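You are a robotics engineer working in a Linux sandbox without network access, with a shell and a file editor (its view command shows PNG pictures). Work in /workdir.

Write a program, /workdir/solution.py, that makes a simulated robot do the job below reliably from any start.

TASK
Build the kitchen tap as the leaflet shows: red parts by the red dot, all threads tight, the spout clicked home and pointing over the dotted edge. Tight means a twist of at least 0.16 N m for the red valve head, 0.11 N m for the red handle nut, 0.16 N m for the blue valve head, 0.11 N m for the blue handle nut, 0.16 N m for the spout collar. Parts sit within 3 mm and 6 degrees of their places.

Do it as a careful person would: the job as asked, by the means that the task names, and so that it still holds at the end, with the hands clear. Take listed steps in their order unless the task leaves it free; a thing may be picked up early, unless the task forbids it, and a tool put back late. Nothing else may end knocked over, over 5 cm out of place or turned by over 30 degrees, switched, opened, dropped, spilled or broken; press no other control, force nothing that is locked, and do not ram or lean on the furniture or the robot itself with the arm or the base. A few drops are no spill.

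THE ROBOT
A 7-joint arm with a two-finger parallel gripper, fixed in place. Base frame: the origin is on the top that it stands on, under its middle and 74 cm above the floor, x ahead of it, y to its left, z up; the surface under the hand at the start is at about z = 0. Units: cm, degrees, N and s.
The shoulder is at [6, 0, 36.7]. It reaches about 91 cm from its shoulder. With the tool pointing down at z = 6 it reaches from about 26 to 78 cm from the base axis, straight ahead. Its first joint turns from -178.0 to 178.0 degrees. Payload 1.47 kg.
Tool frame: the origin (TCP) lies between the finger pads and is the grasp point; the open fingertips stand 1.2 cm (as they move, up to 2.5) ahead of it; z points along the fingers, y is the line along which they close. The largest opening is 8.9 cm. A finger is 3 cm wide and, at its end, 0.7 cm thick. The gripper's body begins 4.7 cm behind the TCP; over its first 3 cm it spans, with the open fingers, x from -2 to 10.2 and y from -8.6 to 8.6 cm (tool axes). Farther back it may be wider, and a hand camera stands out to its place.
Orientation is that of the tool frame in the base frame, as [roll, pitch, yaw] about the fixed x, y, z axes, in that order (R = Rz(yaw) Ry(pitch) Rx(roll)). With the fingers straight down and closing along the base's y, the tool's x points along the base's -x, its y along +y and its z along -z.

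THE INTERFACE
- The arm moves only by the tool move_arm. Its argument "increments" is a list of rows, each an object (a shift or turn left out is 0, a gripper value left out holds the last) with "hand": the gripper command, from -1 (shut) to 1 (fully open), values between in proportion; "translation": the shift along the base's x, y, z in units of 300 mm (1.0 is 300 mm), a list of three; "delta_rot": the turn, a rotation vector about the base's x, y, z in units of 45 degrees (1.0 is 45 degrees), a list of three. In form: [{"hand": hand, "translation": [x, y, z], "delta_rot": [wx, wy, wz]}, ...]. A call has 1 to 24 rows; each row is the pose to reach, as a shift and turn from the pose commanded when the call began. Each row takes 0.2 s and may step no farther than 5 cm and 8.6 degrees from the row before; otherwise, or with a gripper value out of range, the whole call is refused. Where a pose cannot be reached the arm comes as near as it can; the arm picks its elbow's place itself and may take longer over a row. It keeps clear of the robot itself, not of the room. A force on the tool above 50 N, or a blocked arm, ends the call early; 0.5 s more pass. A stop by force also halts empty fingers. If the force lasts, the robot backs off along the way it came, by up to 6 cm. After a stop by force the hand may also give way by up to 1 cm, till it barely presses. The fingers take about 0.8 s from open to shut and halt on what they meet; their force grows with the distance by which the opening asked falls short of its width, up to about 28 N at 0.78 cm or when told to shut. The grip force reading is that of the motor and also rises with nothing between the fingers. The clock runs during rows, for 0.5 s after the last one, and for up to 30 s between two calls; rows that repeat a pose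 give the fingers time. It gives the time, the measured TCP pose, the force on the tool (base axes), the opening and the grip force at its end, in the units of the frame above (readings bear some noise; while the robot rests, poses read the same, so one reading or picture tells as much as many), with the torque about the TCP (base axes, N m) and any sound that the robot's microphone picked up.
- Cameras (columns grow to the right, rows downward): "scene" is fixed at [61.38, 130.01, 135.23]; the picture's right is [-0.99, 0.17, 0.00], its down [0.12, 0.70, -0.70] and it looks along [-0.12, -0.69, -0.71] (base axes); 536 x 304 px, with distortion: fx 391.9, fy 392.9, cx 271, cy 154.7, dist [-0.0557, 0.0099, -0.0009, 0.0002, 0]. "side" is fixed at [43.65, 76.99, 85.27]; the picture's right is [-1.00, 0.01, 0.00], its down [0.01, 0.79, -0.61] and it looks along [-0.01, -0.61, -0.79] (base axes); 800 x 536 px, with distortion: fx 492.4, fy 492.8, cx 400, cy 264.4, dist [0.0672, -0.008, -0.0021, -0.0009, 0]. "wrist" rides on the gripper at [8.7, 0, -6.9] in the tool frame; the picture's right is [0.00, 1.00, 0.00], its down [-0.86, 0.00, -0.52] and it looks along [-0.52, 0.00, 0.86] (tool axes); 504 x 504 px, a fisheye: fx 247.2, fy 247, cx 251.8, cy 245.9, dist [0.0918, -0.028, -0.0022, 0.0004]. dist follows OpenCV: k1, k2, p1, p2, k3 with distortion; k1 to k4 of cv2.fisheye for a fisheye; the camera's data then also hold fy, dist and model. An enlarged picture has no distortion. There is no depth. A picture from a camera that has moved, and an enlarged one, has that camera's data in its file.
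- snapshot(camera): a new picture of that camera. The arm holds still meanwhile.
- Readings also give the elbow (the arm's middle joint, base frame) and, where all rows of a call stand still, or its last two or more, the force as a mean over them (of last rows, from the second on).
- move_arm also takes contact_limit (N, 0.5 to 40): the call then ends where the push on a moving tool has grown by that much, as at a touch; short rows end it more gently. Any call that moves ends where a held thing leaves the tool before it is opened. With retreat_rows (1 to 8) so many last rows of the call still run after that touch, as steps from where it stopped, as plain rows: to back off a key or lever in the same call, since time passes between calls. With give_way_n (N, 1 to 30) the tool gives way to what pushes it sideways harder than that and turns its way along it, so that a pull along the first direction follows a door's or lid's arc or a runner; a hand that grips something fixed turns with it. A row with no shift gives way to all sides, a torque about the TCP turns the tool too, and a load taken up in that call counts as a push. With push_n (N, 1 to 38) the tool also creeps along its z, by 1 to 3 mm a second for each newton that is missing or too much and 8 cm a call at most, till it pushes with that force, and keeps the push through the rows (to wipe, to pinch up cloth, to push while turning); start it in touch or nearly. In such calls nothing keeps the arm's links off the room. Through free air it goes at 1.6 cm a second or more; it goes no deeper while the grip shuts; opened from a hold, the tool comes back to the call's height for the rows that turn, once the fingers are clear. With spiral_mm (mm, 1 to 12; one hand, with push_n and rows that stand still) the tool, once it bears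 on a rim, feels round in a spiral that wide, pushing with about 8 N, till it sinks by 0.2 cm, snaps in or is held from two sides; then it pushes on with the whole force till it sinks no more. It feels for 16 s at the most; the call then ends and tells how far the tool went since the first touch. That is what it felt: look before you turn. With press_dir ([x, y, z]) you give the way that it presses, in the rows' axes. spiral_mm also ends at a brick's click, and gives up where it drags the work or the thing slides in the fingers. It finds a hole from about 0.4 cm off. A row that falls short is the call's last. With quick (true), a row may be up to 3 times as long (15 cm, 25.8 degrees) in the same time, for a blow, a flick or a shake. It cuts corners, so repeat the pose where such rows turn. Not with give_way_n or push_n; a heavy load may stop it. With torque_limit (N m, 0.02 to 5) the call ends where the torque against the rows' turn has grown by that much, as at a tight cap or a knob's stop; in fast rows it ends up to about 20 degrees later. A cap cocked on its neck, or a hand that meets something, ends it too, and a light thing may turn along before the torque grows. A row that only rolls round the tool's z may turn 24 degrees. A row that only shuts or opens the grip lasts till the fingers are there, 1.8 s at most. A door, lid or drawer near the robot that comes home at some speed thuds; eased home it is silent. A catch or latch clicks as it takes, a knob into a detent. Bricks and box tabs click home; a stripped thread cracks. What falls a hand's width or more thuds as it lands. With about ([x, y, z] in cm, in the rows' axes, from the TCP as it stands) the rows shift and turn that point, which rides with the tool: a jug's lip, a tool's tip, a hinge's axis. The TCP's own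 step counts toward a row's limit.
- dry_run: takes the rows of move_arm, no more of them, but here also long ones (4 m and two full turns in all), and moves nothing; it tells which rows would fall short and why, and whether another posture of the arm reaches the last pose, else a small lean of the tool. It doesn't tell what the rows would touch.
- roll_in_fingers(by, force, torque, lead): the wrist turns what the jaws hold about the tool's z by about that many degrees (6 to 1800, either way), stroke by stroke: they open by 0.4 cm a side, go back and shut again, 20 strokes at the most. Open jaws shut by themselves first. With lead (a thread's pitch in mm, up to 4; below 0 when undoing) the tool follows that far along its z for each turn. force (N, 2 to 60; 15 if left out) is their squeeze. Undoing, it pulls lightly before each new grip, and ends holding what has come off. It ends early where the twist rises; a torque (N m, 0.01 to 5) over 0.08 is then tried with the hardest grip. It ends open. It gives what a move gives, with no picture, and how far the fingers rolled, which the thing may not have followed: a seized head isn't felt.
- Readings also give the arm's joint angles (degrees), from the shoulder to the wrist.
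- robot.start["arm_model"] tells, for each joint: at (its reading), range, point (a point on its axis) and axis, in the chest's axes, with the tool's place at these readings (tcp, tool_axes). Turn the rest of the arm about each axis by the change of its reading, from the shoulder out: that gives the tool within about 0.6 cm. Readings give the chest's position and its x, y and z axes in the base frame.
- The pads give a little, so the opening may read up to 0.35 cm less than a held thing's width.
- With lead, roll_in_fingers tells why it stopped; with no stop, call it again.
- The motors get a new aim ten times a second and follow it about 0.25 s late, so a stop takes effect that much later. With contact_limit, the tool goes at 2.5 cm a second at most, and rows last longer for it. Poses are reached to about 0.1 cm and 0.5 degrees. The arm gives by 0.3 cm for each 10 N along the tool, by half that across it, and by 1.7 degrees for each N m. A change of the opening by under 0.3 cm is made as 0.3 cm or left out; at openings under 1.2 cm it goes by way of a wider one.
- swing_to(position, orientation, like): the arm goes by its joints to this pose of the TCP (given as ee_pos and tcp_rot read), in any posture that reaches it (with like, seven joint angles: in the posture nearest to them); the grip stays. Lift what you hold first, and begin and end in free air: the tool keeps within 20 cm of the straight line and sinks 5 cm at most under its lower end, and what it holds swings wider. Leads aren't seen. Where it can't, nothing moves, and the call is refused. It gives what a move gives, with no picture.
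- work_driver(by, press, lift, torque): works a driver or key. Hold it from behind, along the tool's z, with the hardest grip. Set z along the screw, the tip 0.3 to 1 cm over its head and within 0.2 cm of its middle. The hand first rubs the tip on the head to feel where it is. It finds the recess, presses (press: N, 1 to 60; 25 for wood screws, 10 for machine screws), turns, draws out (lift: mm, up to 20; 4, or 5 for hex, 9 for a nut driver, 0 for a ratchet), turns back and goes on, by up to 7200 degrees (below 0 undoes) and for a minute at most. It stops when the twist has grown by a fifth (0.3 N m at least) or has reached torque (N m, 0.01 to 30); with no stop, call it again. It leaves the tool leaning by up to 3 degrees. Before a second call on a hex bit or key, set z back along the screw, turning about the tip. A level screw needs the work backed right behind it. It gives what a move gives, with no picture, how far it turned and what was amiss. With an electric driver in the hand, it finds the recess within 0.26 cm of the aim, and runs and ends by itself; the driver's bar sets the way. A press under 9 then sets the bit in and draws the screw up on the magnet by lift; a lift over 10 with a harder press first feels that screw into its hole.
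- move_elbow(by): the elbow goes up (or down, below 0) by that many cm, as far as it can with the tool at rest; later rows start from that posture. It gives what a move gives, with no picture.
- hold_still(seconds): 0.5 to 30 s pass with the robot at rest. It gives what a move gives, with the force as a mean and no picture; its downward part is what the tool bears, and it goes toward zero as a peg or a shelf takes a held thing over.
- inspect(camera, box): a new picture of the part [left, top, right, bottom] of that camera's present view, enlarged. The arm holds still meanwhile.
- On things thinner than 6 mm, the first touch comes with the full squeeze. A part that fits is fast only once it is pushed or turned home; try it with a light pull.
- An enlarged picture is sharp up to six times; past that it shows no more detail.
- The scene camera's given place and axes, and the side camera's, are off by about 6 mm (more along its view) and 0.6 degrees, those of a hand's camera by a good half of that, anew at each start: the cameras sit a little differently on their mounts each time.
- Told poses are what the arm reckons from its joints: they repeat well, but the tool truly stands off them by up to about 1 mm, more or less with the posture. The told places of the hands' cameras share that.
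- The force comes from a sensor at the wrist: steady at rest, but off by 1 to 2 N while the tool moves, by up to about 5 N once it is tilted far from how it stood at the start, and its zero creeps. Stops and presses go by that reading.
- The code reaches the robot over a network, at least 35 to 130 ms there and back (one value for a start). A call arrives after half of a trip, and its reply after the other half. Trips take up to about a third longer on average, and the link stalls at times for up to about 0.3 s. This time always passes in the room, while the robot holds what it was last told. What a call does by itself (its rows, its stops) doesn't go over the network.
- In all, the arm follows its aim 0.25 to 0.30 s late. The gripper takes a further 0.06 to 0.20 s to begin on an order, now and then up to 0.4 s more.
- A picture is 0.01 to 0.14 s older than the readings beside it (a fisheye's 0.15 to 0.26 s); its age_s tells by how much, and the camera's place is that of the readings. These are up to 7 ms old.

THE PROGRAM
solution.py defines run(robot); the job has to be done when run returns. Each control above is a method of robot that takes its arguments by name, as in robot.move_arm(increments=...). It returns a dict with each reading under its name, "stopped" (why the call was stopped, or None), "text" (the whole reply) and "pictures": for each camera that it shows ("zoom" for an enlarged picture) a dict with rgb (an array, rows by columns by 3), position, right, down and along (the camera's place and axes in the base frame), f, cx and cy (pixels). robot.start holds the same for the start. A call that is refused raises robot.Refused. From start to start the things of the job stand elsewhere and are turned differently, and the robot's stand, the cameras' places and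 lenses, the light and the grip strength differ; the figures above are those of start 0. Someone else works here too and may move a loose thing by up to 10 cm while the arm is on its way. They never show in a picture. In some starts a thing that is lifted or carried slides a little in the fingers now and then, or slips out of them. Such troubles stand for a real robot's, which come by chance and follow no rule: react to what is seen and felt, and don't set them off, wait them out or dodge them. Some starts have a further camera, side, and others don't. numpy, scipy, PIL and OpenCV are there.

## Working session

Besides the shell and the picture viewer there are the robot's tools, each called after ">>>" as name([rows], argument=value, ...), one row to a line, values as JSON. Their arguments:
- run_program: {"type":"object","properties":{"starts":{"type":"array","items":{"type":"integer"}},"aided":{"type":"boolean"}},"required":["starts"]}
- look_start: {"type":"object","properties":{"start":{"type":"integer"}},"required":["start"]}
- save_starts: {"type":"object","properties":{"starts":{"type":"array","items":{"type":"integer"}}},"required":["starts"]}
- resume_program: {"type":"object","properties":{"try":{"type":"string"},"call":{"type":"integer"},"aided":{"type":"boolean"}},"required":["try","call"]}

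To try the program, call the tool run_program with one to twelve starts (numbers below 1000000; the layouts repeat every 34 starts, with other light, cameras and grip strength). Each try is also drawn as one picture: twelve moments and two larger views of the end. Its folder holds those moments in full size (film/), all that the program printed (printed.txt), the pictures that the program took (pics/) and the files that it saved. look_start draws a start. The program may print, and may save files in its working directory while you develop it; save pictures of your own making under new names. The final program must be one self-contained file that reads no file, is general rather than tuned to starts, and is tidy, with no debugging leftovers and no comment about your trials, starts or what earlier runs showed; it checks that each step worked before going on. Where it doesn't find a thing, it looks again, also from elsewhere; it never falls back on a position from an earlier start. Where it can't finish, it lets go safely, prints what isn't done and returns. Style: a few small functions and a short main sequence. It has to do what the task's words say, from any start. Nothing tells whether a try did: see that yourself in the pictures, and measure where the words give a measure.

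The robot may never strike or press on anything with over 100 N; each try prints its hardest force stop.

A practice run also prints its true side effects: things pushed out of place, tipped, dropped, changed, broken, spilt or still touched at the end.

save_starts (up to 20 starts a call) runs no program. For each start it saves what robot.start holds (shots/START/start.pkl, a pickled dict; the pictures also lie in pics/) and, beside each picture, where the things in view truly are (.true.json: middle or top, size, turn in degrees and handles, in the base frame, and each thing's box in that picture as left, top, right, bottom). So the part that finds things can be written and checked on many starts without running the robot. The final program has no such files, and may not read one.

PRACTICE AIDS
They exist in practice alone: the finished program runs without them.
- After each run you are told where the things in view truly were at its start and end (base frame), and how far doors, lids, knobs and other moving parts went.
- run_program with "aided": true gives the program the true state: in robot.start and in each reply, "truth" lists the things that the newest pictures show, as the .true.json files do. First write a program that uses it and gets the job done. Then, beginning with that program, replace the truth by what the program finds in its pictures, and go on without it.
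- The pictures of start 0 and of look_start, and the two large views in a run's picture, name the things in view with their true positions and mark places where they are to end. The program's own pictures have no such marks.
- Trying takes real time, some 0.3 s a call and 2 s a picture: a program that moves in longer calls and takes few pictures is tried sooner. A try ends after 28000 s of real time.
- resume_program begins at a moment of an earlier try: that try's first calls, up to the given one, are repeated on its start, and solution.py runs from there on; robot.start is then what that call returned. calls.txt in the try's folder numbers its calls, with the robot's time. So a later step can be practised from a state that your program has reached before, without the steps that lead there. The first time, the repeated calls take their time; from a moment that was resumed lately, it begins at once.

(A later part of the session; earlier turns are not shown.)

>>> run_program(starts=[144,152,119,122,135,92,99,100])

```text
start 144: the program ran to its end; ended at 2329 s after 1664 calls; force stops 0; side effects: none; picture: runs/029_start144/film.png
truly, at the start (base frame, cm): chrome rosette middle [57.8, 13.3, 1.8], turned -95.0 degrees; fibre gasket middle [52.5, 28.4, 2.2], turned -135.0 degrees; chrome rosette middle [66.7, 27.3, 0.6], turned -28.0 degrees; fibre gasket middle [47.2, 23.1, 2.2], turned -135.0 degrees; chrome rosette middle [29.3, 3.4, 0.6], turned -109.0 degrees; fibre gasket middle [41.9, 17.8, 2.2], turned -135.0 degrees; valve plunger middle [52.6, 22.6, 3.1], turned -5.0 degrees; chrome shroud middle [36.6, -21.8, 2.8], turned -149.0 degrees; cross handle middle [16.8, -18.5, 2.0], turned -135.0 degrees; valve plunger middle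 [50.6, 15.2, 3.1], turned -135.0 degrees; chrome shroud middle [-3.6, -31.6, 2.8], turned 13.0 degrees; cross handle middle [10.5, -24.9, 2.0], turned -135.0 degrees; red valve head middle [35.1, 15.1, 1.1], turned -30.0 degrees; red handle nut middle [25.0, -34.9, 0.8], turned 162.0 degrees; blue valve head middle [46.3, 11.0, 4.5], turned -135.0 degrees; blue handle nut middle [6.4, -18.0, 2.0], turned -135.0 degrees
truly, at the end (base frame, cm): chrome rosette middle [30.6, -15.0, 5.3], turned -140.0 degrees; fibre gasket middle [36.9, -8.7, 7.3], turned -170.0 degrees; chrome rosette middle [37.0, -8.6, 5.3], turned -73.0 degrees; fibre gasket middle [30.6, -15.0, 7.3], turned 165.0 degrees; chrome rosette middle [43.3, -2.2, 5.3], turned -123.0 degrees; fibre gasket middle [43.3, -2.3, 7.3], turned -165.0 degrees; valve plunger middle [30.6, -15.0, 7.8], turned -64.0 degrees; chrome shroud middle [43.2, -2.2, 8.6], turned 101.0 degrees; cross handle middle [30.6, -15.0, 12.3], turned -45.0 degrees; valve plunger middle [43.4, -2.3, 7.8], turned -150.0 degrees; chrome shroud middle [30.6, -15.0, 8.6], turned 88.0 degrees; cross handle middle [43.3, -2.2, 12.3], turned -135.0 degrees; red valve head middle [43.3, -2.3, 10.7], turned -55.0 degrees; red handle nut middle [43.3, -2.3, 13.9], turned -157.0 degrees; blue valve head middle [30.5, -15.0, 10.7], turned 2.0 degrees; blue handle nut middle [30.5, -15.0, 13.9], turned -106.0 degrees
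Trying again: the gasket does not go on
Trying again: the arm did not get there
The shroud has slipped out
BUILT

start 152: the program ran to its end; ended at 2409 s after 1772 calls; force stops 2, the hardest at 50 N; side effects: none; picture: runs/029_start152/film.png
truly, at the start (base frame, cm): chrome rosette middle [21.1, 17.5, 0.6], turned 152.0 degrees; fibre gasket middle [17.0, 7.2, 2.2], turned -90.0 degrees; chrome rosette middle [35.2, -10.9, 1.8], turned 10.0 degrees; fibre gasket middle [17.0, -0.3, 2.2], turned -90.0 degrees; chrome rosette middle [34.2, 18.5, 0.6], turned -169.0 degrees; fibre gasket middle [17.0, -7.8, 2.2], turned -90.0 degrees; valve plunger middle [26.7, 1.5, 3.1], turned -36.0 degrees; chrome shroud middle [21.1, -32.3, 2.8], turned -177.0 degrees; cross handle middle [25.0, -51.2, 2.0], turned -90.0 degrees; valve plunger middle [21.0, 2.1, 3.1], turned 82.0 degrees; chrome shroud middle [42.4, -55.1, 2.0], turned 96.0 degrees; cross handle middle [25.0, -60.2, 2.0], turned -90.0 degrees; red valve head middle [17.2, -19.2, 1.3], turned -178.0 degrees; red handle nut middle [35.3, -64.0, 2.0], turned -89.0 degrees; blue valve head middle [25.0, -9.5, 4.5], turned -90.0 degrees; blue handle nut middle [17.3, -58.2, 2.0], turned -90.0 degrees
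truly, at the end (base frame, cm): chrome rosette middle [31.6, -30.0, 5.3], turned 57.0 degrees; chrome rosette middle [31.2, -39.0, 5.3], turned -10.0 degrees; chrome rosette middle [32.0, -21.1, 5.3], turned 115.0 degrees; valve plunger middle [31.2, -39.0, 7.8], turned -95.0 degrees; chrome shroud middle [31.2, -39.1, 8.6], turned 134.0 degrees; cross handle middle [32.0, -21.1, 12.3], turned -88.0 degrees; valve plunger middle [32.0, -21.1, 7.8], turned 18.0 degrees; chrome shroud middle [32.0, -21.1, 8.6], turned 73.0 degrees; cross handle middle [31.2, -39.0, 12.3], turned -8.0 degrees; red valve head middle [32.0, -21.1, 10.7], turned 45.0 degrees; red handle nut middle [34.4, -50.6, 2.0], turned 135.0 degrees; blue valve head middle [31.2, -39.0, 10.7], turned 58.0 degrees; blue handle nut middle [31.2, -39.0, 13.9], turned -82.0 degrees; spout collar middle [31.6, -30.0, 8.3], turned -151.0 degrees; swan neck spout middle [28.5, -68.4, 10.9], turned -90.0 degrees; tap deck middle [30.4, -30.0, 4.1], turned -93.0 degrees
The gasket has slipped out over its socket
Trying again: the gasket has come off the tap
Trying again: the collar is no longer where it was
Looking for the collar again
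Trying again: the arm did not get there
Trying again: the arm did not get there
Trying again: the arm did not get there
Trying again: the arm did not get there
Trying again: the arm did not get there
Trying again: the arm did not get there
Trying again: the arm did not get there
Trying again: the arm did not get there
Trying again: the arm did not get there
Trying again: the arm did not get there
Trying again: the arm did not get there
Trying again: the arm did not get there
Trying again: the arm did not get there
Trying again: the arm did not get there
Trying again: the arm did not get there
Cannot finish: the red nut could not be fitted. Not done: red nut by the red dot, spout in the middle.

start 119: the program ran to its end; ended at 2433 s after 1620 calls; force stops 0; side effects: none; picture: runs/029_start119/film.png
truly, at the start (base frame, cm): chrome rosette middle [34.1, 36.2, 1.8], turned 48.0 degrees; fibre gasket middle [17.0, 52.2, 2.2], turned -90.0 degrees; chrome rosette middle [33.0, 44.7, 1.8], turned -90.0 degrees; fibre gasket middle [17.0, 44.7, 2.2], turned -90.0 degrees; chrome rosette middle [0.2, 50.4, 0.6], turned 172.0 degrees; fibre gasket middle [17.0, 37.2, 2.2], turned -90.0 degrees; valve plunger middle [27.0, 46.5, 3.1], turned -58.0 degrees; chrome shroud middle [32.5, -5.7, 4.0], turned -90.0 degrees; cross handle middle [25.0, -6.2, 2.0], turned -90.0 degrees; valve plunger middle [21.3, 47.7, 3.1], turned 97.0 degrees; chrome shroud middle [34.7, -17.4, 4.0], turned -119.0 degrees; cross handle middle [25.0, -15.2, 2.0], turned -90.0 degrees; red valve head middle [28.3, 58.6, 1.6], turned 170.0 degrees; red handle nut middle [37.1, -7.4, 2.0], turned 93.0 degrees; blue valve head middle [23.7, 34.8, 2.3], turned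 15.0 degrees; blue handle nut middle [17.3, -13.2, 2.0], turned -90.0 degrees
truly, at the end (base frame, cm): chrome rosette middle [32.2, 15.0, 5.3], turned 30.0 degrees; fibre gasket middle [32.3, 24.0, 7.3], turned -120.0 degrees; chrome rosette middle [32.2, 6.0, 5.3], turned -120.0 degrees; fibre gasket middle [32.2, 15.0, 7.2], turned -139.0 degrees; chrome rosette middle [32.3, 24.0, 5.3], turned 128.0 degrees; fibre gasket middle [32.2, 6.0, 7.3], turned 180.0 degrees; valve plunger middle [32.2, 24.0, 7.8], turned -74.0 degrees; chrome shroud middle [32.2, 23.9, 8.6], turned -30.0 degrees; cross handle middle [32.2, 6.0, 12.3], turned 0.0 degrees; valve plunger middle [32.2, 6.0, 7.8], turned 37.0 degrees; chrome shroud middle [32.2, 6.0, 8.6], turned -44.0 degrees; cross handle middle [32.2, 24.0, 12.3], turned -91.0 degrees; red valve head middle [32.2, 24.0, 10.7], turned -117.0 degrees; red handle nut middle [32.2, 24.0, 13.9], turned 136.0 degrees; blue valve head middle [32.2, 6.0, 10.7], turned -34.0 degrees; blue handle nut middle [32.2, 6.0, 13.9], turned -32.0 degrees
Trying again: the gasket has slid in the fingers
Trying again: the arm did not get there
The gasket has slipped out
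Trying again: the collar is no longer where it was
Looking for the collar again
BUILT

start 122: the program ran to its end; ended at 963 s after 803 calls; force stops 0; side effects: none; picture: runs/029_start122/film.png
truly, at the start (base frame, cm): chrome rosette middle [30.7, 18.0, 0.6], turned -122.0 degrees; fibre gasket middle [17.0, 7.2, 2.2], turned -90.0 degrees; chrome rosette middle [33.0, -0.3, 1.8], turned -90.0 degrees; fibre gasket middle [17.0, -0.3, 2.2], turned -90.0 degrees; chrome rosette middle [33.0, -8.8, 1.8], turned -90.0 degrees; fibre gasket middle [17.0, -7.8, 2.2], turned -90.0 degrees; valve plunger middle [25.1, -4.8, 3.1], turned -55.0 degrees; chrome shroud middle [42.0, -59.0, 2.0], turned 95.0 degrees; cross handle middle [25.0, -51.2, 2.0], turned -90.0 degrees; valve plunger middle [21.1, -0.9, 3.1], turned -89.0 degrees; chrome shroud middle [40.9, -50.9, 2.8], turned -9.0 degrees; cross handle middle [25.0, -60.2, 2.0], turned -90.0 degrees; red valve head middle [33.6, 6.0, 2.3], turned -24.0 degrees; red handle nut middle [18.1, -24.3, 0.8], turned 45.0 degrees; blue valve head middle [25.0, -9.5, 4.5], turned -90.0 degrees; blue handle nut middle [17.3, -58.2, 2.0], turned -90.0 degrees
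truly, at the end (base frame, cm): chrome rosette middle [32.3, -21.0, 5.3], turned 149.0 degrees; fibre gasket middle [17.0, 7.2, 2.2], turned -90.0 degrees; chrome rosette middle [32.2, -30.1, 5.3], turned -105.0 degrees; fibre gasket middle [17.0, -0.3, 2.2], turned -90.0 degrees; chrome rosette middle [32.3, -39.0, 5.3], turned -135.0 degrees; fibre gasket middle [17.0, -7.8, 2.2], turned -90.0 degrees; valve plunger middle [29.5, -8.2, 1.9], turned -40.0 degrees; chrome shroud middle [42.0, -59.0, 2.0], turned 95.0 degrees; cross handle middle [25.0, -51.2, 2.0], turned -90.0 degrees; valve plunger middle [32.2, -39.0, 7.8], turned -149.0 degrees; chrome shroud middle [40.9, -50.9, 2.8], turned -9.0 degrees; cross handle middle [25.0, -60.2, 2.0], turned -90.0 degrees; red valve head middle [33.6, 6.0, 2.3], turned -24.0 degrees; red handle nut middle [18.1, -24.3, 0.8], turned 45.0 degrees; blue valve head middle [16.6, -50.9, 4.5], turned -135.0 degrees; blue handle nut middle [17.3, -58.2, 2.0], turned -90.0 degrees
Trying again: the arm did not get there
The plunger has slipped out
Looking for the plunger again
Trying again: the hand does not get at the plunger
Trying again: the hand does not get at the plunger
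Trying again: the hand does not get at the plunger
Trying again: the hand does not get at the plunger
Trying again: the hand does not get at the plunger
Trying again: the hand does not get at the plunger
Trying again: the hand does not get at the plunger
Trying again: the hand does not get at the plunger
Trying again: the hand does not get at the plunger
Trying again: the hand does not get at the plunger
Trying again: the hand does not get at the plunger
Trying again: the hand does not get at the plunger
Trying again: the hand does not get at the plunger
Cannot finish: the plunger could not be fitted. Not done: plunger by the red dot, gasket by the blue dot, gasket in the middle, gasket by the red dot, collar in the middle, blue head by the blue dot, red head by the red dot, shroud by the blue dot, shroud by the red dot, handle by the blue dot, handle by the red dot, blue nut by the blue dot, red nut by the red dot, spout in the middle.

start 135: the program ran to its end; ended at 2361 s after 1513 calls; force stops 1, the hardest at 50 N; side effects: none; picture: runs/029_start135/film.png
truly, at the start (base frame, cm): chrome rosette middle [8.6, 62.2, 0.6], turned -1.0 degrees; fibre gasket middle [17.0, 52.2, 2.2], turned -90.0 degrees; chrome rosette middle [16.5, 18.7, 0.6], turned 42.0 degrees; fibre gasket middle [17.0, 44.7, 2.2], turned -90.0 degrees; chrome rosette middle [33.3, 53.6, 1.8], turned 60.0 degrees; fibre gasket middle [17.0, 37.2, 2.2], turned -90.0 degrees; valve plunger middle [29.0, 45.9, 3.1], turned 155.0 degrees; chrome shroud middle [34.5, -18.5, 4.0], turned 179.0 degrees; cross handle middle [25.0, -6.2, 2.0], turned -90.0 degrees; valve plunger middle [27.9, 40.3, 3.1], turned 169.0 degrees; chrome shroud middle [40.0, -25.6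, 3.3], turned 96.0 degrees; cross handle middle [25.0, -15.2, 2.0], turned -90.0 degrees; red valve head middle [5.9, 32.1, 1.3], turned 180.0 degrees; red handle nut middle [38.7, -9.6, 1.3], turned 151.0 degrees; blue valve head middle [25.0, 35.5, 4.5], turned -90.0 degrees; blue handle nut middle [17.3, -13.2, 2.0], turned -90.0 degrees
truly, at the end (base frame, cm): chrome rosette middle [32.2, 15.0, 5.3], turned -61.0 degrees; fibre gasket middle [32.2, 15.0, 7.3], turned -135.0 degrees; chrome rosette middle [32.2, 24.0, 5.3], turned 16.0 degrees; fibre gasket middle [32.2, 24.0, 7.3], turned -120.0 degrees; chrome rosette middle [32.1, 6.0, 5.3], turned 15.0 degrees; fibre gasket middle [32.2, 6.0, 7.3], turned -150.0 degrees; valve plunger middle [32.2, 24.0, 7.8], turned 140.0 degrees; chrome shroud middle [32.2, 6.0, 8.6], turned 134.0 degrees; cross handle middle [32.2, 24.0, 12.3], turned 0.0 degrees; valve plunger middle [32.2, 6.0, 7.8], turned 123.0 degrees; chrome shroud middle [32.2, 24.0, 8.6], turned 172.0 degrees; cross handle middle [32.2, 6.0, 12.3], turned -92.0 degrees; red valve head middle [32.2, 24.0, 10.7], turned -25.0 degrees; red handle nut middle [32.2, 24.0, 13.9], turned 160.0 degrees; blue valve head middle [32.2, 6.0, 10.7], turned 50.0 degrees; blue handle nut middle [32.2, 6.0, 13.9], turned -32.0 degrees
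Trying again: the fingers did not close on the rosette
Looking for the rosette again
Trying again: the arm did not get there
BUILT

start 92: the program ran to its end; ended at 2128 s after 1434 calls; force stops 0; side effects: none; picture: runs/029_start92/film.png
truly, at the start (base frame, cm): chrome rosette middle [48.0, 35.7, 0.6], turned 64.0 degrees; fibre gasket middle [52.5, 28.4, 2.2], turned -135.0 degrees; chrome rosette middle [64.3, 14.0, 1.8], turned 130.0 degrees; fibre gasket middle [47.2, 23.1, 2.2], turned -135.0 degrees; chrome rosette middle [26.6, 8.8, 0.6], turned 173.0 degrees; fibre gasket middle [41.9, 17.8, 2.2], turned -135.0 degrees; valve plunger middle [55.6, 16.7, 3.1], turned 76.0 degrees; chrome shroud middle [29.4, -29.1, 2.8], turned -99.0 degrees; cross handle middle [16.8, -18.5, 2.0], turned -135.0 degrees; valve plunger middle [53.9, 21.8, 3.1], turned -44.0 degrees; chrome shroud middle [16.6, -34.9, 4.0], turned 169.0 degrees; cross handle middle [10.5, -24.9, 2.0], turned -135.0 degrees; red valve head middle [62.6, 32.8, 1.3], turned 122.0 degrees; red handle nut middle [23.9, -3.4, 0.8], turned 28.0 degrees; blue valve head middle [46.9, 15.2, 2.3], turned 151.0 degrees; blue handle nut middle [6.4, -18.0, 2.0], turned -135.0 degrees
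truly, at the end (base frame, cm): chrome rosette middle [43.3, -2.2, 5.3], turned 63.0 degrees; fibre gasket middle [37.0, -8.7, 7.2], turned 164.0 degrees; chrome rosette middle [30.5, -15.0, 5.3], turned 85.0 degrees; fibre gasket middle [43.3, -2.3, 7.3], turned -165.0 degrees; chrome rosette middle [37.0, -8.6, 5.3], turned 128.0 degrees; fibre gasket middle [30.6, -15.0, 7.3], turned 179.0 degrees; valve plunger middle [30.5, -15.0, 7.8], turned 31.0 degrees; chrome shroud middle [30.5, -15.0, 8.6], turned -84.0 degrees; cross handle middle [43.3, -2.3, 12.3], turned -45.0 degrees; valve plunger middle [43.3, -2.3, 7.8], turned -74.0 degrees; chrome shroud middle [43.3, -2.3, 8.6], turned -74.0 degrees; cross handle middle [30.5, -15.0, 12.3], turned -135.0 degrees; red valve head middle [43.3, -2.3, 10.7], turned -179.0 degrees; red handle nut middle [43.3, -2.3, 13.9], turned 26.0 degrees; blue valve head middle [30.5, -15.0, 10.7], turned 155.0 degrees; blue handle nut middle [30.5, -15.0, 13.9], turned -107.0 degrees
Trying again: the fingers did not close on the handle
Looking for the handle again
BUILT

start 99: the program ran to its end; ended at 2070 s after 1396 calls; force stops 0; side effects: none; picture: runs/029_start99/film.png
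truly, at the start (base frame, cm): chrome rosette middle [77.7, -14.3, 0.6], turned -167.0 degrees; fibre gasket middle [67.2, -17.0, 2.2], turned 180.0 degrees; chrome rosette middle [53.2, -35.4, 1.8], turned -92.0 degrees; fibre gasket middle [59.7, -17.0, 2.2], turned 180.0 degrees; chrome rosette middle [37.9, -11.6, 0.6], turned -143.0 degrees; fibre gasket middle [52.2, -17.0, 2.2], turned 180.0 degrees; valve plunger middle [62.7, -26.6, 3.1], turned -113.0 degrees; chrome shroud middle [-15.0, -38.6, 3.3], turned 174.0 degrees; cross handle middle [8.4, -25.9, 2.0], turned 179.0 degrees; valve plunger middle [58.3, -22.4, 3.1], turned -1.0 degrees; chrome shroud middle [12.5, -33.7, 4.0], turned 180.0 degrees; cross handle middle [-0.6, -25.7, 2.0], turned 179.0 degrees; red valve head middle [67.7, -21.8, 2.3], turned 116.0 degrees; red handle nut middle [25.2, -20.8, 0.8], turned -2.0 degrees; blue valve head middle [48.9, -28.5, 2.3], turned -133.0 degrees; blue handle nut middle [1.6, -18.0, 2.0], turned 179.0 degrees
truly, at the end (base frame, cm): chrome rosette middle [30.0, -32.2, 5.3], turned 143.0 degrees; fibre gasket middle [21.0, -32.2, 7.3], turned 90.0 degrees; chrome rosette middle [21.0, -32.2, 5.3], turned -122.0 degrees; fibre gasket middle [39.0, -32.2, 7.3], turned 150.0 degrees; chrome rosette middle [39.0, -32.2, 5.3], turned -173.0 degrees; fibre gasket middle [30.0, -32.2, 7.2], turned 136.0 degrees; valve plunger middle [21.0, -32.2, 7.8], turned -143.0 degrees; chrome shroud middle [21.0, -32.2, 8.6], turned -113.0 degrees; cross handle middle [21.0, -32.2, 12.3], turned -180.0 degrees; valve plunger middle [39.0, -32.1, 7.8], turned -15.0 degrees; chrome shroud middle [39.0, -32.2, 8.6], turned 165.0 degrees; cross handle middle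 [39.0, -32.2, 12.3], turned -180.0 degrees; red valve head middle [39.0, -32.2, 10.7], turned 169.0 degrees; red handle nut middle [39.0, -32.2, 13.9], turned -123.0 degrees; blue valve head middle [21.0, -32.2, 10.7], turned -146.0 degrees; blue handle nut middle [21.0, -32.2, 13.9], turned -150.0 degrees
BUILT

start 100: the program ran to its end; ended at 2114 s after 1471 calls; force stops 0; side effects: none; picture: runs/029_start100/film.png
truly, at the start (base frame, cm): chrome rosette middle [64.9, 24.0, 0.6], turned -2.0 degrees; fibre gasket middle [48.9, 24.9, 2.2], turned -135.0 degrees; chrome rosette middle [28.0, 22.2, 0.6], turned 85.0 degrees; fibre gasket middle [43.6, 19.6, 2.2], turned -135.0 degrees; chrome rosette middle [28.2, 4.9, 0.6], turned -67.0 degrees; fibre gasket middle [38.3, 14.3, 2.2], turned -135.0 degrees; valve plunger middle [49.7, 18.6, 3.1], turned -179.0 degrees; chrome shroud middle [15.2, -42.9, 2.8], turned 117.0 degrees; cross handle middle [13.3, -22.1, 2.0], turned -135.0 degrees; valve plunger middle [46.9, 15.0, 3.1], turned -147.0 degrees; chrome shroud middle [0.8, -44.5, 2.8], turned -56.0 degrees; cross handle middle [6.9, -28.4, 2.0], turned -135.0 degrees; red valve head middle [49.2, -1.6, 2.3], turned -20.0 degrees; red handle nut middle [-6.2, -32.7, 2.0], turned 116.0 degrees; blue valve head middle [45.5, 3.3, 2.3], turned -95.0 degrees; blue handle nut middle [2.9, -21.6, 2.0], turned -135.0 degrees
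truly, at the end (base frame, cm): chrome rosette middle [39.7, -5.9, 5.3], turned -32.0 degrees; fibre gasket middle [26.9, -18.5, 7.3], turned 150.0 degrees; chrome rosette middle [27.0, -18.5, 5.3], turned -5.0 degrees; fibre gasket middle [39.7, -5.8, 7.3], turned 180.0 degrees; chrome rosette middle [33.4, -12.2, 5.3], turned -111.0 degrees; fibre gasket middle [33.4, -12.2, 7.2], turned 165.0 degrees; valve plunger middle [39.7, -5.9, 7.8], turned 136.0 degrees; chrome shroud middle [39.7, -5.8, 8.6], turned 177.0 degrees; cross handle middle [39.7, -5.8, 12.3], turned -45.0 degrees; valve plunger middle [26.9, -18.5, 7.8], turned 151.0 degrees; chrome shroud middle [27.0, -18.5, 8.6], turned -10.0 degrees; cross handle middle [27.0, -18.5, 12.3], turned -135.0 degrees; red valve head middle [39.7, -5.8, 10.7], turned -56.0 degrees; red handle nut middle [39.7, -5.8, 13.9], turned -141.0 degrees; blue valve head middle [26.9, -18.5, 10.7], turned 168.0 degrees; blue handle nut middle [26.9, -18.5, 13.9], turned -123.0 degrees
Trying again: the handle is no longer where it was
Looking for the handle again
BUILT
```

```bash
cd /workdir && cat lg.sh && ./lg.sh 029_start152 260 | awk '/red nut 1/,0' | head -90
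```

```text
#!/bin/sh
# compact view of a log
grep -v "^      \|\[k \|^places" runs/$1/log.txt | sed -e 's/array(//g; s/\])/]/g; s/  */ /g; s/\[ /[/g; s/ \]/]/g; s/ ,/,/g; s/\b0\.\([0-9]\)/.\1/g; s/-0\.\([],  ]\)/0\1/g' -e "s/'//g" | cut -c1-${2:-200}
== red nut 1 clock 2089.0 real 3655
 swing from [-25.6 -2.1 -29.9 110.2 -1.2 71.7 5.3] to [-65.38 25. 0. 75.1 0. 79.9 0.] room 20.12 22.01
 examined red nut [-34.07 -3.1 2.33] [(red nut, .4, 3, .29), (red nut, .28, 25, .09)]
 bedded 3.53 [-.01 .03 -.01] .4 .4
 last look [35.32 -63.86 2.09] moved [.01 -.01 .05] .47 .49 hold [.09 .33 2.08] tool [70. -65.16 4.17 -14.29 -17.04 140.02] False
 gripped 2.28 24.4 off [.04 .02 -.07] F [-.7 -1. 1.8]
 in hand ([0, -.03, -.02], [0, 0, 0.], .31) ([-.35, -.03, .24], [0., -5., 0], .32) 
 set down [.06 -.05 -.05] at [-20.87 -2.4 2.18] 13.8
 examined red nut [-20.87 -2.4 2.18] [(red nut, .48, 1, .33), (red nut, .25, 38, .47)]
 bedded 1.55 [-.01 -.01 -.02] .48 .47
 short stopped in row 4: the held thing left the tool; the commanded pose is now the measured one 
TROUBLE the arm did not get there [-56.7, 9.7, -.6, 139.4, .7, 18.5, -.3]
 examined red nut [-20.62 -2.25 2.01] [(red nut, .48, 1, .03), (red nut, .37, 19, .2)]
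 bedded 1.66 [-.01 -.01 -.01] .48 .48
 short stopped in row 3: the held thing left the tool; the commanded pose is now the measured one 
TROUBLE the arm did not get there [-52.2, -7.3, -4.6, 147.6, -.8, 24.7, .4]
 examined red nut [-20.6 -2.24 2.] [(red nut, .48, 1, .02), (red nut, .39, 20, .2)]
 bedded 1.06 [0 0 -.01] .48 .47
 short stopped in row 3: the held thing left the tool; the commanded pose is now the measured one 
TROUBLE the arm did not get there [-46.6, -8.2, -10.4, 147.5, -2.9, 25.6, 2.1]
 examined red nut [-20.62 -2.26 2.] [(red nut, .5, 1, .01), (red nut, .4, 15, .15)]
 bedded 1.09 [0 -.01 -.01] .5 .48
 short stopped in row 3: the held thing left the tool; the commanded pose is now the measured one 
TROUBLE the arm did not get there [-40.2, -7.7, -17.0, 147.6, -5.0, 24.8, 3.4]
 examined red nut [-20.61 -2.26 2.] [(red nut, .5, 1, .03), (red nut, .38, 17, .19)]
 bedded 1.13 [-.01 -.01 -.01] .5 .48
 short stopped in row 4: the held thing left the tool; the commanded pose is now the measured one 
TROUBLE the arm did not get there [-33.5, -8.4, -23.9, 147.0, -7.4, 25.8, 5.4]
 examined red nut [-20.61 -2.27 2.01] [(red nut, .49, 0, .02), (red nut, .4, 15, .14)]
 bedded .95 [0 0 0.] .49 .48
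 short stopped in row 3: the held thing left the tool; the commanded pose is now the measured one 
TROUBLE the arm did not get there [-26.9, -8.7, -30.6, 147.6, -9.9, 24.9, 7.4]
 swing from [-26. -10.6 -28.3 118.1 -5.3 71.2 4.5] to [-60.58 20.92 0. 81.2 0. 77.89 0.] room 19.16 24.58
 examined red nut [-20.61 -2.27 1.99] [(red nut, .47, 1, .01), (red nut, .25, 35, .54)]
 bedded 1.16 [-.01 -.01 0] .47 .48
 short stopped in row 3: the held thing left the tool; the commanded pose is now the measured one 
TROUBLE the arm did not get there [-55.5, -7.6, -1.2, 147.7, .0, 24.9, -.3]
 examined red nut [-20.63 -2.26 1.99] [(red nut, .47, 1, .0), (red nut, .23, 39, .6)]
 bedded 1.1 [0 0 0.] .47 .47
 short stopped in row 3: the force on the tool passed its limit at 50 N (the readings are from after the stop); the commanded pose is now the measured one stops so far: 1, the hardest at 50 N
TROUBLE the arm did not get there [-50.9, 8.9, -5.4, 145.8, 1.8, 10.4, -.8]
 examined red nut [-20.63 -2.26 1.99] [(red nut, .48, 1, .04), (red nut, .39, 19, .22)]
 bedded 1.75 [-.01 -.01 -.01] .48 .47
 short stopped in row 4: the held thing left the tool; the commanded pose is now the measured one stops so far: 1, the hardest at 50 N
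TROUBLE the arm did not get there [-45.5, -7.5, -11.7, 147.1, -2.4, 26.2, 1.6]
 examined red nut [-20.61 -2.27 2.] [(red nut, .47, 2, .03), (red nut, .4, 20, .23)]
 bedded 2.1 [-.02 -.01 -.01] .47 .48
 short stopped in row 3: the held thing left the tool; the commanded pose is now the measured one stops so far: 1, the hardest at 50 N
TROUBLE the arm did not get there [-39.6, -7.3, -17.4, 147.6, -5.0, 24.4, 3.6]
 examined red nut [-20.62 -2.24 2.01] [(red nut, .49, 1, .02), (red nut, .4, 15, .14)]
 bedded 1.07 [0 0 -.01] .49 .48
 short stopped in row 3: the force on the tool passed its limit at 50 N (the readings are from after the stop); the commanded pose is now the measured one stops so far: 2, the hardest at 50 N
TROUBLE the arm did not get there [-37.8, 11.0, -16.8, 145.7, 13.8, 8.8, -10.4]
 examined red nut [-20.62 -2.27 2.] [(red nut, .48, 0, .03), (red nut, .39, 15, .14)]
 bedded .9 [0 0 .01] .48 .48
 short stopped in row 3: the held thing left the tool; the commanded pose is now the measured one stops so far: 2, the hardest at 50 N
TROUBLE the arm did not get there [-29.0, -8.2, -28.3, 147.4, -8.7, 25.3, 6.2]
 swing from [-28.2 -10.5 -26.3 118.2 -4.8 71.2 4.] to [-60.59 20.92 0. 81.19 0. 77.89 0.] room 19.25 24.64
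 examined red nut [-20.62 -2.27 1.98] [(red nut, .47, 1, .04), (red nut, .39, 15, .13)]
 bedded 1.11 [0 .01 .03] .47 .48
 short stopped in row 3: the held thing left the tool; the commanded pose is now the measured one stops so far: 2, the hardest at 50 N
TROUBLE the arm did not get there [-57.1, -7.7, .4, 147.8, .2, 24.6, -.2]
 examined red nut [-20.61 -2.26 1.98] [(red nut, .48, 1, .03), (red nut, .26, 36, .57)]
 bedded 1.51 [-.01 -.01 0] .48 .48
 short stopped in row 3: the held thing left the tool; the commanded pose is now the measured one stops so far: 2, the hardest at 50 N
TROUBLE the arm did not get there [-52.3, -7.4, -4.5, 147.5, -1.0, 24.9, .6]
 examined red nut [-20.62 -2.26 2.] [(red nut, .47, 1, .03), (red nut, .38, 15, .14)]
 bedded 1.02 [0 0 .01] .47 .46
 short stopped in row 3: the held thing left the tool; the commanded pose is now the measured one stops so far: 2, the hardest at 50 N
TROUBLE the arm did not get there [-47.0, -7.5, -9.8, 147.6, -3.2, 24.7, 2.6]
```

```bash
cd /workdir && ./lg.sh 029_start122 260 | awk '/plunger 1/,0' | head -70
```

```text
== plunger 1 clock 436.4 real 837
 examined plunger [25.21 7.17 2.98] [(plunger, .65, 0, .12)]
 bedded .15 [0 0 0] .65 .64
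 last look [25.15 -4.77 3.11] moved [0. .03 .02] .74 .75 hold [.69 .18 3.21] tool [20.37 -13.01 6.31 -3.38 6.31 28.] True
 gripped .59 20.4 off [-.02 -.03 -.04] F [0. .2 -.8]
 short stopped in row 5: the held thing left the tool; the commanded pose is now the measured one 
TROUBLE the arm did not get there [-23.1, -15.1, 7.2, 169.3, -.2, 32.4, -17.9]
 swing from [75.9 -29.8 1.8 135.4 1.1 74.3 -25.9] to [100. -31. 0. 136.28 0. 74.72 -25.] room 2.94 12.22
 examined plunger [-36.62 14.53 2.6] [(collar, .61, 0, .5), (shroud, .19, 12, 2.88), (shroud, .16, 14, 3.15), (plunger, .28, 151, .49)]
 bedded .18 [0. 0. 0.] .61 .61
 examined plunger [23.38 15.17 .99] [(gasket, .64, 1, 1.65), (gasket, .46, 6, 1.62), (shroud, .16, 92, 3.47), (plunger, .15, 129, 3.14)]
 bedded 1.06 [.01 0 0.] .64 .64
 examined plunger [2.88 -1.45 3.13] [(plunger, .19, 115, 4.16), (plunger, .18, 82, 4.43)]
 examined plunger [13.18 -1.51 2.84] []
 examined plunger [21.85 2.76 1.81] [(plunger, .27, 73, .64), (plunger, .42, 100, .09), (collar, .17, 95, 1.03)]
TROUBLE no room
 examined blue head [20.54 7.2 4.48] [(blue head, .48, 0, .1), (red head, .35, 0, .09), (plunger, .22, 158, .75), (plunger, .18, 163, 1.99)]
 bedded .36 [0. 0. 0.] .48 .49
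 swing from [-14.2 -21.1 -26.1 126.8 -9.7 72.8 8.7] to [-19.19 -31. 0. 136.28 0. 74.72 0.] room 14.17 18.4
 examined plunger [21.77 2.79 1.84] [(plunger, .41, 100, .01), (plunger, .41, 100, .01)]
TROUBLE no room
 examined blue head [20.46 7.25 4.48] [(blue head, .48, 0, .07), (red head, .34, 0, .06), (plunger, .29, 160, 1.95), (plunger, .22, 160, 1.74)]
 bedded .21 [0. 0 .03] .48 .46
 last look [25.08 -9.49 4.44] moved [0 0 0.] .45 .49 hold [.19 -.11 .32] tool [21.53 -26.47 4.76 .43 7.37 -3.53] False
 gripped 3.15 20.7 off [.01 -.01 -.01] F [.7 -.5 -1.1]
 in hand ([-.08, -.05, -.01], [0, -1., 0.], .3) ([-.65, -.02, .56], [-1., -12., 0.], .2) 
 set down [-.01 -.05 -.06] at [-20.85 15.62 4.43] .17
 swing from [-47.3 11.8 -34.5 95.9 7. 74.4 -8.1] to [-19.17 -31. 0. 136.28 0. 74.72 0.] room 13.89 34.84
 examined plunger [21.78 2.78 1.85] [(plunger, .41, 101, .01), (plunger, .41, 100, .02)]
TROUBLE no room
TROUBLE the hand does not get at the plunger [-29.5, -21.1, 13.0, 175.8, 8.2, 40.3, 74.1]
 examined plunger [21.77 2.78 1.85] [(plunger, .45, 101, .05), (plunger, .45, 101, .05)]
TROUBLE no room
TROUBLE the hand does not get at the plunger [-27.8, -21.0, 10.9, 175.7, 6.9, 40.3, 74.7]
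 examined plunger [21.77 2.81 1.9] [(plunger, .43, 101, .1), (plunger, .43, 101, .1)]
TROUBLE no room
TROUBLE the hand does not get at the plunger [-26.6, -21.1, 9.4, 175.8, 5.7, 40.4, 75.9]
 examined plunger [21.8 2.79 1.8] [(plunger, .45, 101, .01), (plunger, .45, 101, .01), (collar, .15, 82, 1.79)]
TROUBLE no room
TROUBLE the hand does not get at the plunger [-25.3, -20.8, 7.7, 175.8, 4.9, 40.0, 76.2]
 examined plunger [21.79 2.78 1.8] [(plunger, .41, 101, .06), (plunger, .41, 100, .06)]
TROUBLE no room
TROUBLE the hand does not get at the plunger [-24.2, -20.8, 6.5, 175.8, 4.1, 40.1, 76.9]
 examined plunger [21.78 2.8 1.86] [(plunger, .44, 101, .02), (plunger, .44, 101, .02), (collar, .14, 95, 1.2), (handle, .14, 172, 1.2)]
TROUBLE no room
TROUBLE the hand does not get at the plunger [-23.5, -20.8, 5.3, 175.7, 3.4, 40.3, 77.3]
 examined plunger [21.77 2.8 1.87] [(plunger, .43, 101, .05), (plunger, .43, 101, .05)]
TROUBLE no room
TROUBLE the hand does not get at the plunger [-22.6, -20.9, 4.5, 175.8, 2.8, 40.2, 78.3]
 examined plunger [21.78 2.79 1.83] [(plunger, .45, 101, .04), (plunger, .46, 101, .04), (collar, .1, 94, 1.23)]
TROUBLE no room
TROUBLE the hand does not get at the plunger [-21.9, -20.5, 3.6, 175.6, 2.2, 40.1, 78.3]
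 examined plunger [21.77 2.78 1.87] [(plunger, .38, 100, .02), (plunger, .39, 100, .02), (handle, .11, 171, 1.22)]
TROUBLE no room
TROUBLE the hand does not get at the plunger [-21.5, -20.9, 2.6, 175.7, 1.9, 40.4, 78.1]
 examined plunger [21.76 2.79 1.89] [(plunger, .45, 101, .06), (plunger, .45, 101, .06), (collar, .14, 81, 2.0)]
TROUBLE no room
TROUBLE the hand does not get at the plunger [-21.0, -20.9, 2.1, 175.8, 1.5, 40.2, 78.6]
 examined plunger [21.78 2.79 1.83] [(plunger, .48, 101, .01), (plunger, .48, 101, .01)]
TROUBLE no room
TROUBLE the hand does not get at the plunger [-19.2, -20.8, -.1, 175.8, .1, 40.2, 79.7]
 examined plunger [21.78 2.79 1.84] [(plunger, .46, 101, .01), (plunger, .45, 101, .01)]
TROUBLE no room
TROUBLE the hand does not get at the plunger [-19.0, -20.8, -.1, 175.9, -.2, 40.1, 79.9]
 examined plunger [21.77 2.79 1.83] [(plunger, .45, 102, .03), (plunger, .46, 102, .03), (collar, .11, 99, 1.1)]
TROUBLE no room
TROUBLE the hand does not get at the plunger [-17.3, -20.6, -2.6, 175.8, -1.3, 40.0, 80.3]
```

View /workdir/runs/029_start152/film.png

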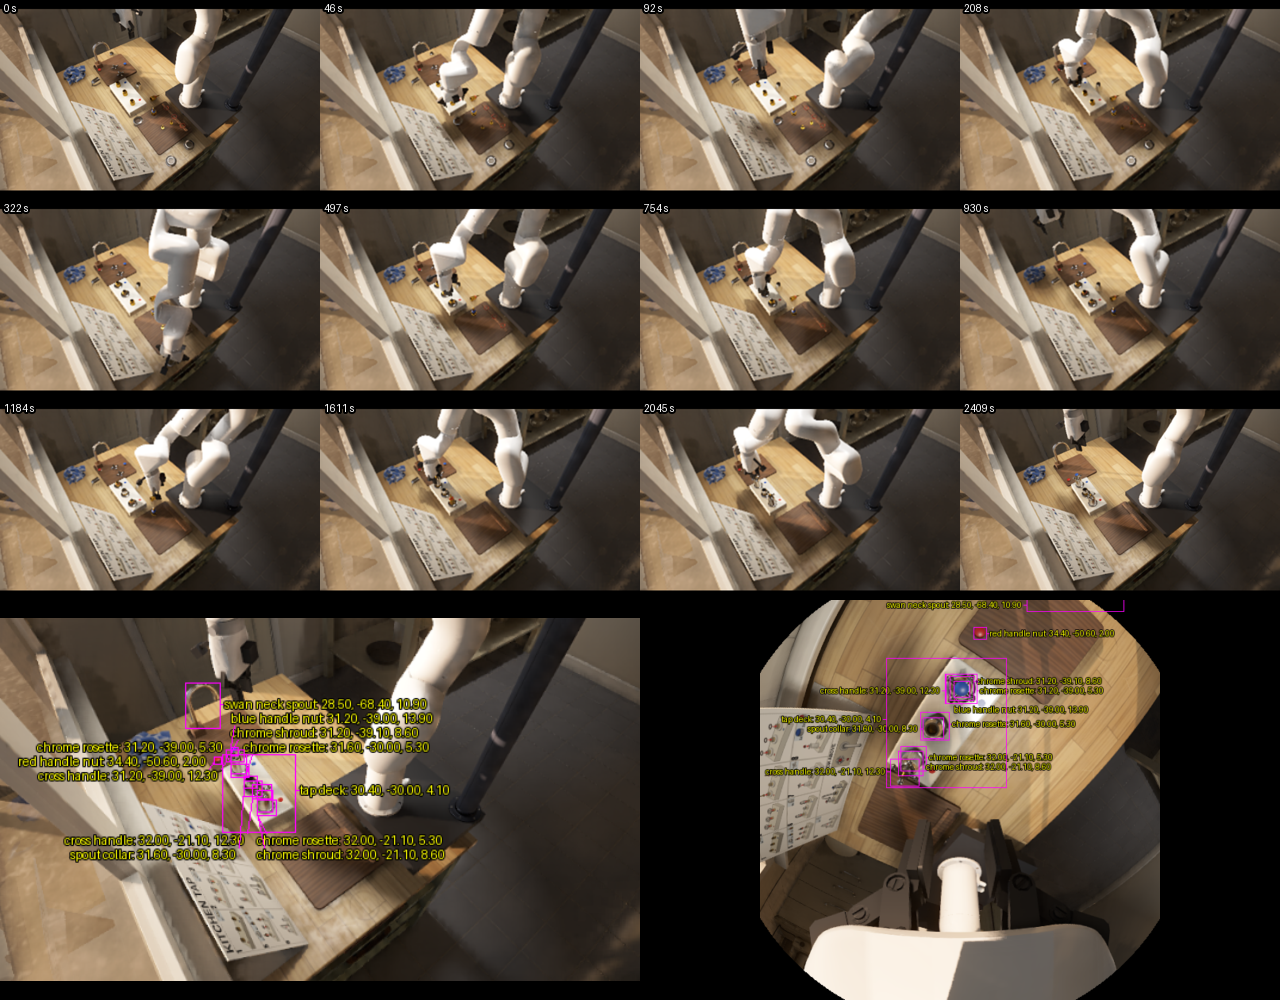

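```bash
cd /workdir && ls runs/029_start152 runs/029_start152/st | head -60; tail -60 runs/029_start152/calls.txt | cut -c1-250
```

```text
runs/029_start152:
cal.pkl
calls.txt
film
film.png
k
log.txt
pics
printed.txt
solution.py
st
survey1.pkl
survey2.pkl
survey3.pkl

runs/029_start152/st:
00136.7.pkl
00227.6.pkl
00304.8.pkl
00371.1.pkl
00435.5.pkl
00502.6.pkl
00672.6.pkl
00764.7.pkl
00869.5.pkl
01171.4.pkl
01336.5.pkl
01544.2.pkl
01631.4.pkl
01758.2.pkl
01820.2.pkl
01881.7.pkl
02089.0.pkl
1713 2344.1 s hold_still
1714 2344.2 s inspect
1715 2345.9 s move_arm
1716 2348.0 s dry_run
1717 2348.2 s dry_run
1718 2349.3 s move_arm
1719 2350.4 s hold_still
1720 2351.4 s move_arm
1721 2351.5 s dry_run
1722 2354.2 s move_arm
1723 2355.8 s swing_to
1724 2356.8 s hold_still
1725 2358.3 s move_arm
1726 2358.4 s dry_run
1727 2360.9 s move_arm
1728 2362.0 s hold_still
1729 2362.0 s inspect
1730 2362.2 s dry_run
1731 2365.0 s move_arm
1732 2366.1 s hold_still
1733 2366.2 s inspect
1734 2367.7 s move_arm
1735 2369.4 s dry_run
1736 2369.5 s dry_run
1737 2370.9 s move_arm
1738 2371.9 s hold_still
1739 2373.2 s move_arm
1740 2374.6 s move_arm
1741 2374.8 s dry_run
1742 2377.0 s move_arm
1743 2378.1 s hold_still
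1744 2378.2 s inspect
1745 2378.3 s dry_run
1746 2381.2 s move_arm
1747 2382.2 s hold_still
1748 2382.3 s inspect
1749 2383.9 s move_arm
1750 2385.7 s dry_run
1751 2385.9 s dry_run
1752 2387.1 s move_arm
1753 2388.2 s hold_still
1754 2389.5 s move_arm
1755 2390.9 s move_arm
1756 2391.0 s dry_run
1757 2393.3 s move_arm
1758 2394.4 s hold_still
1759 2394.4 s inspect
1760 2394.6 s dry_run
1761 2397.4 s move_arm
1762 2398.5 s hold_still
1763 2398.6 s inspect
1764 2400.2 s move_arm
1765 2401.9 s dry_run
1766 2402.0 s dry_run
1767 2403.2 s move_arm
1768 2404.2 s hold_still
1769 2404.3 s dry_run
1770 2407.0 s move_arm
1771 2408.0 s swing_to
1772 2409.1 s hold_still
```

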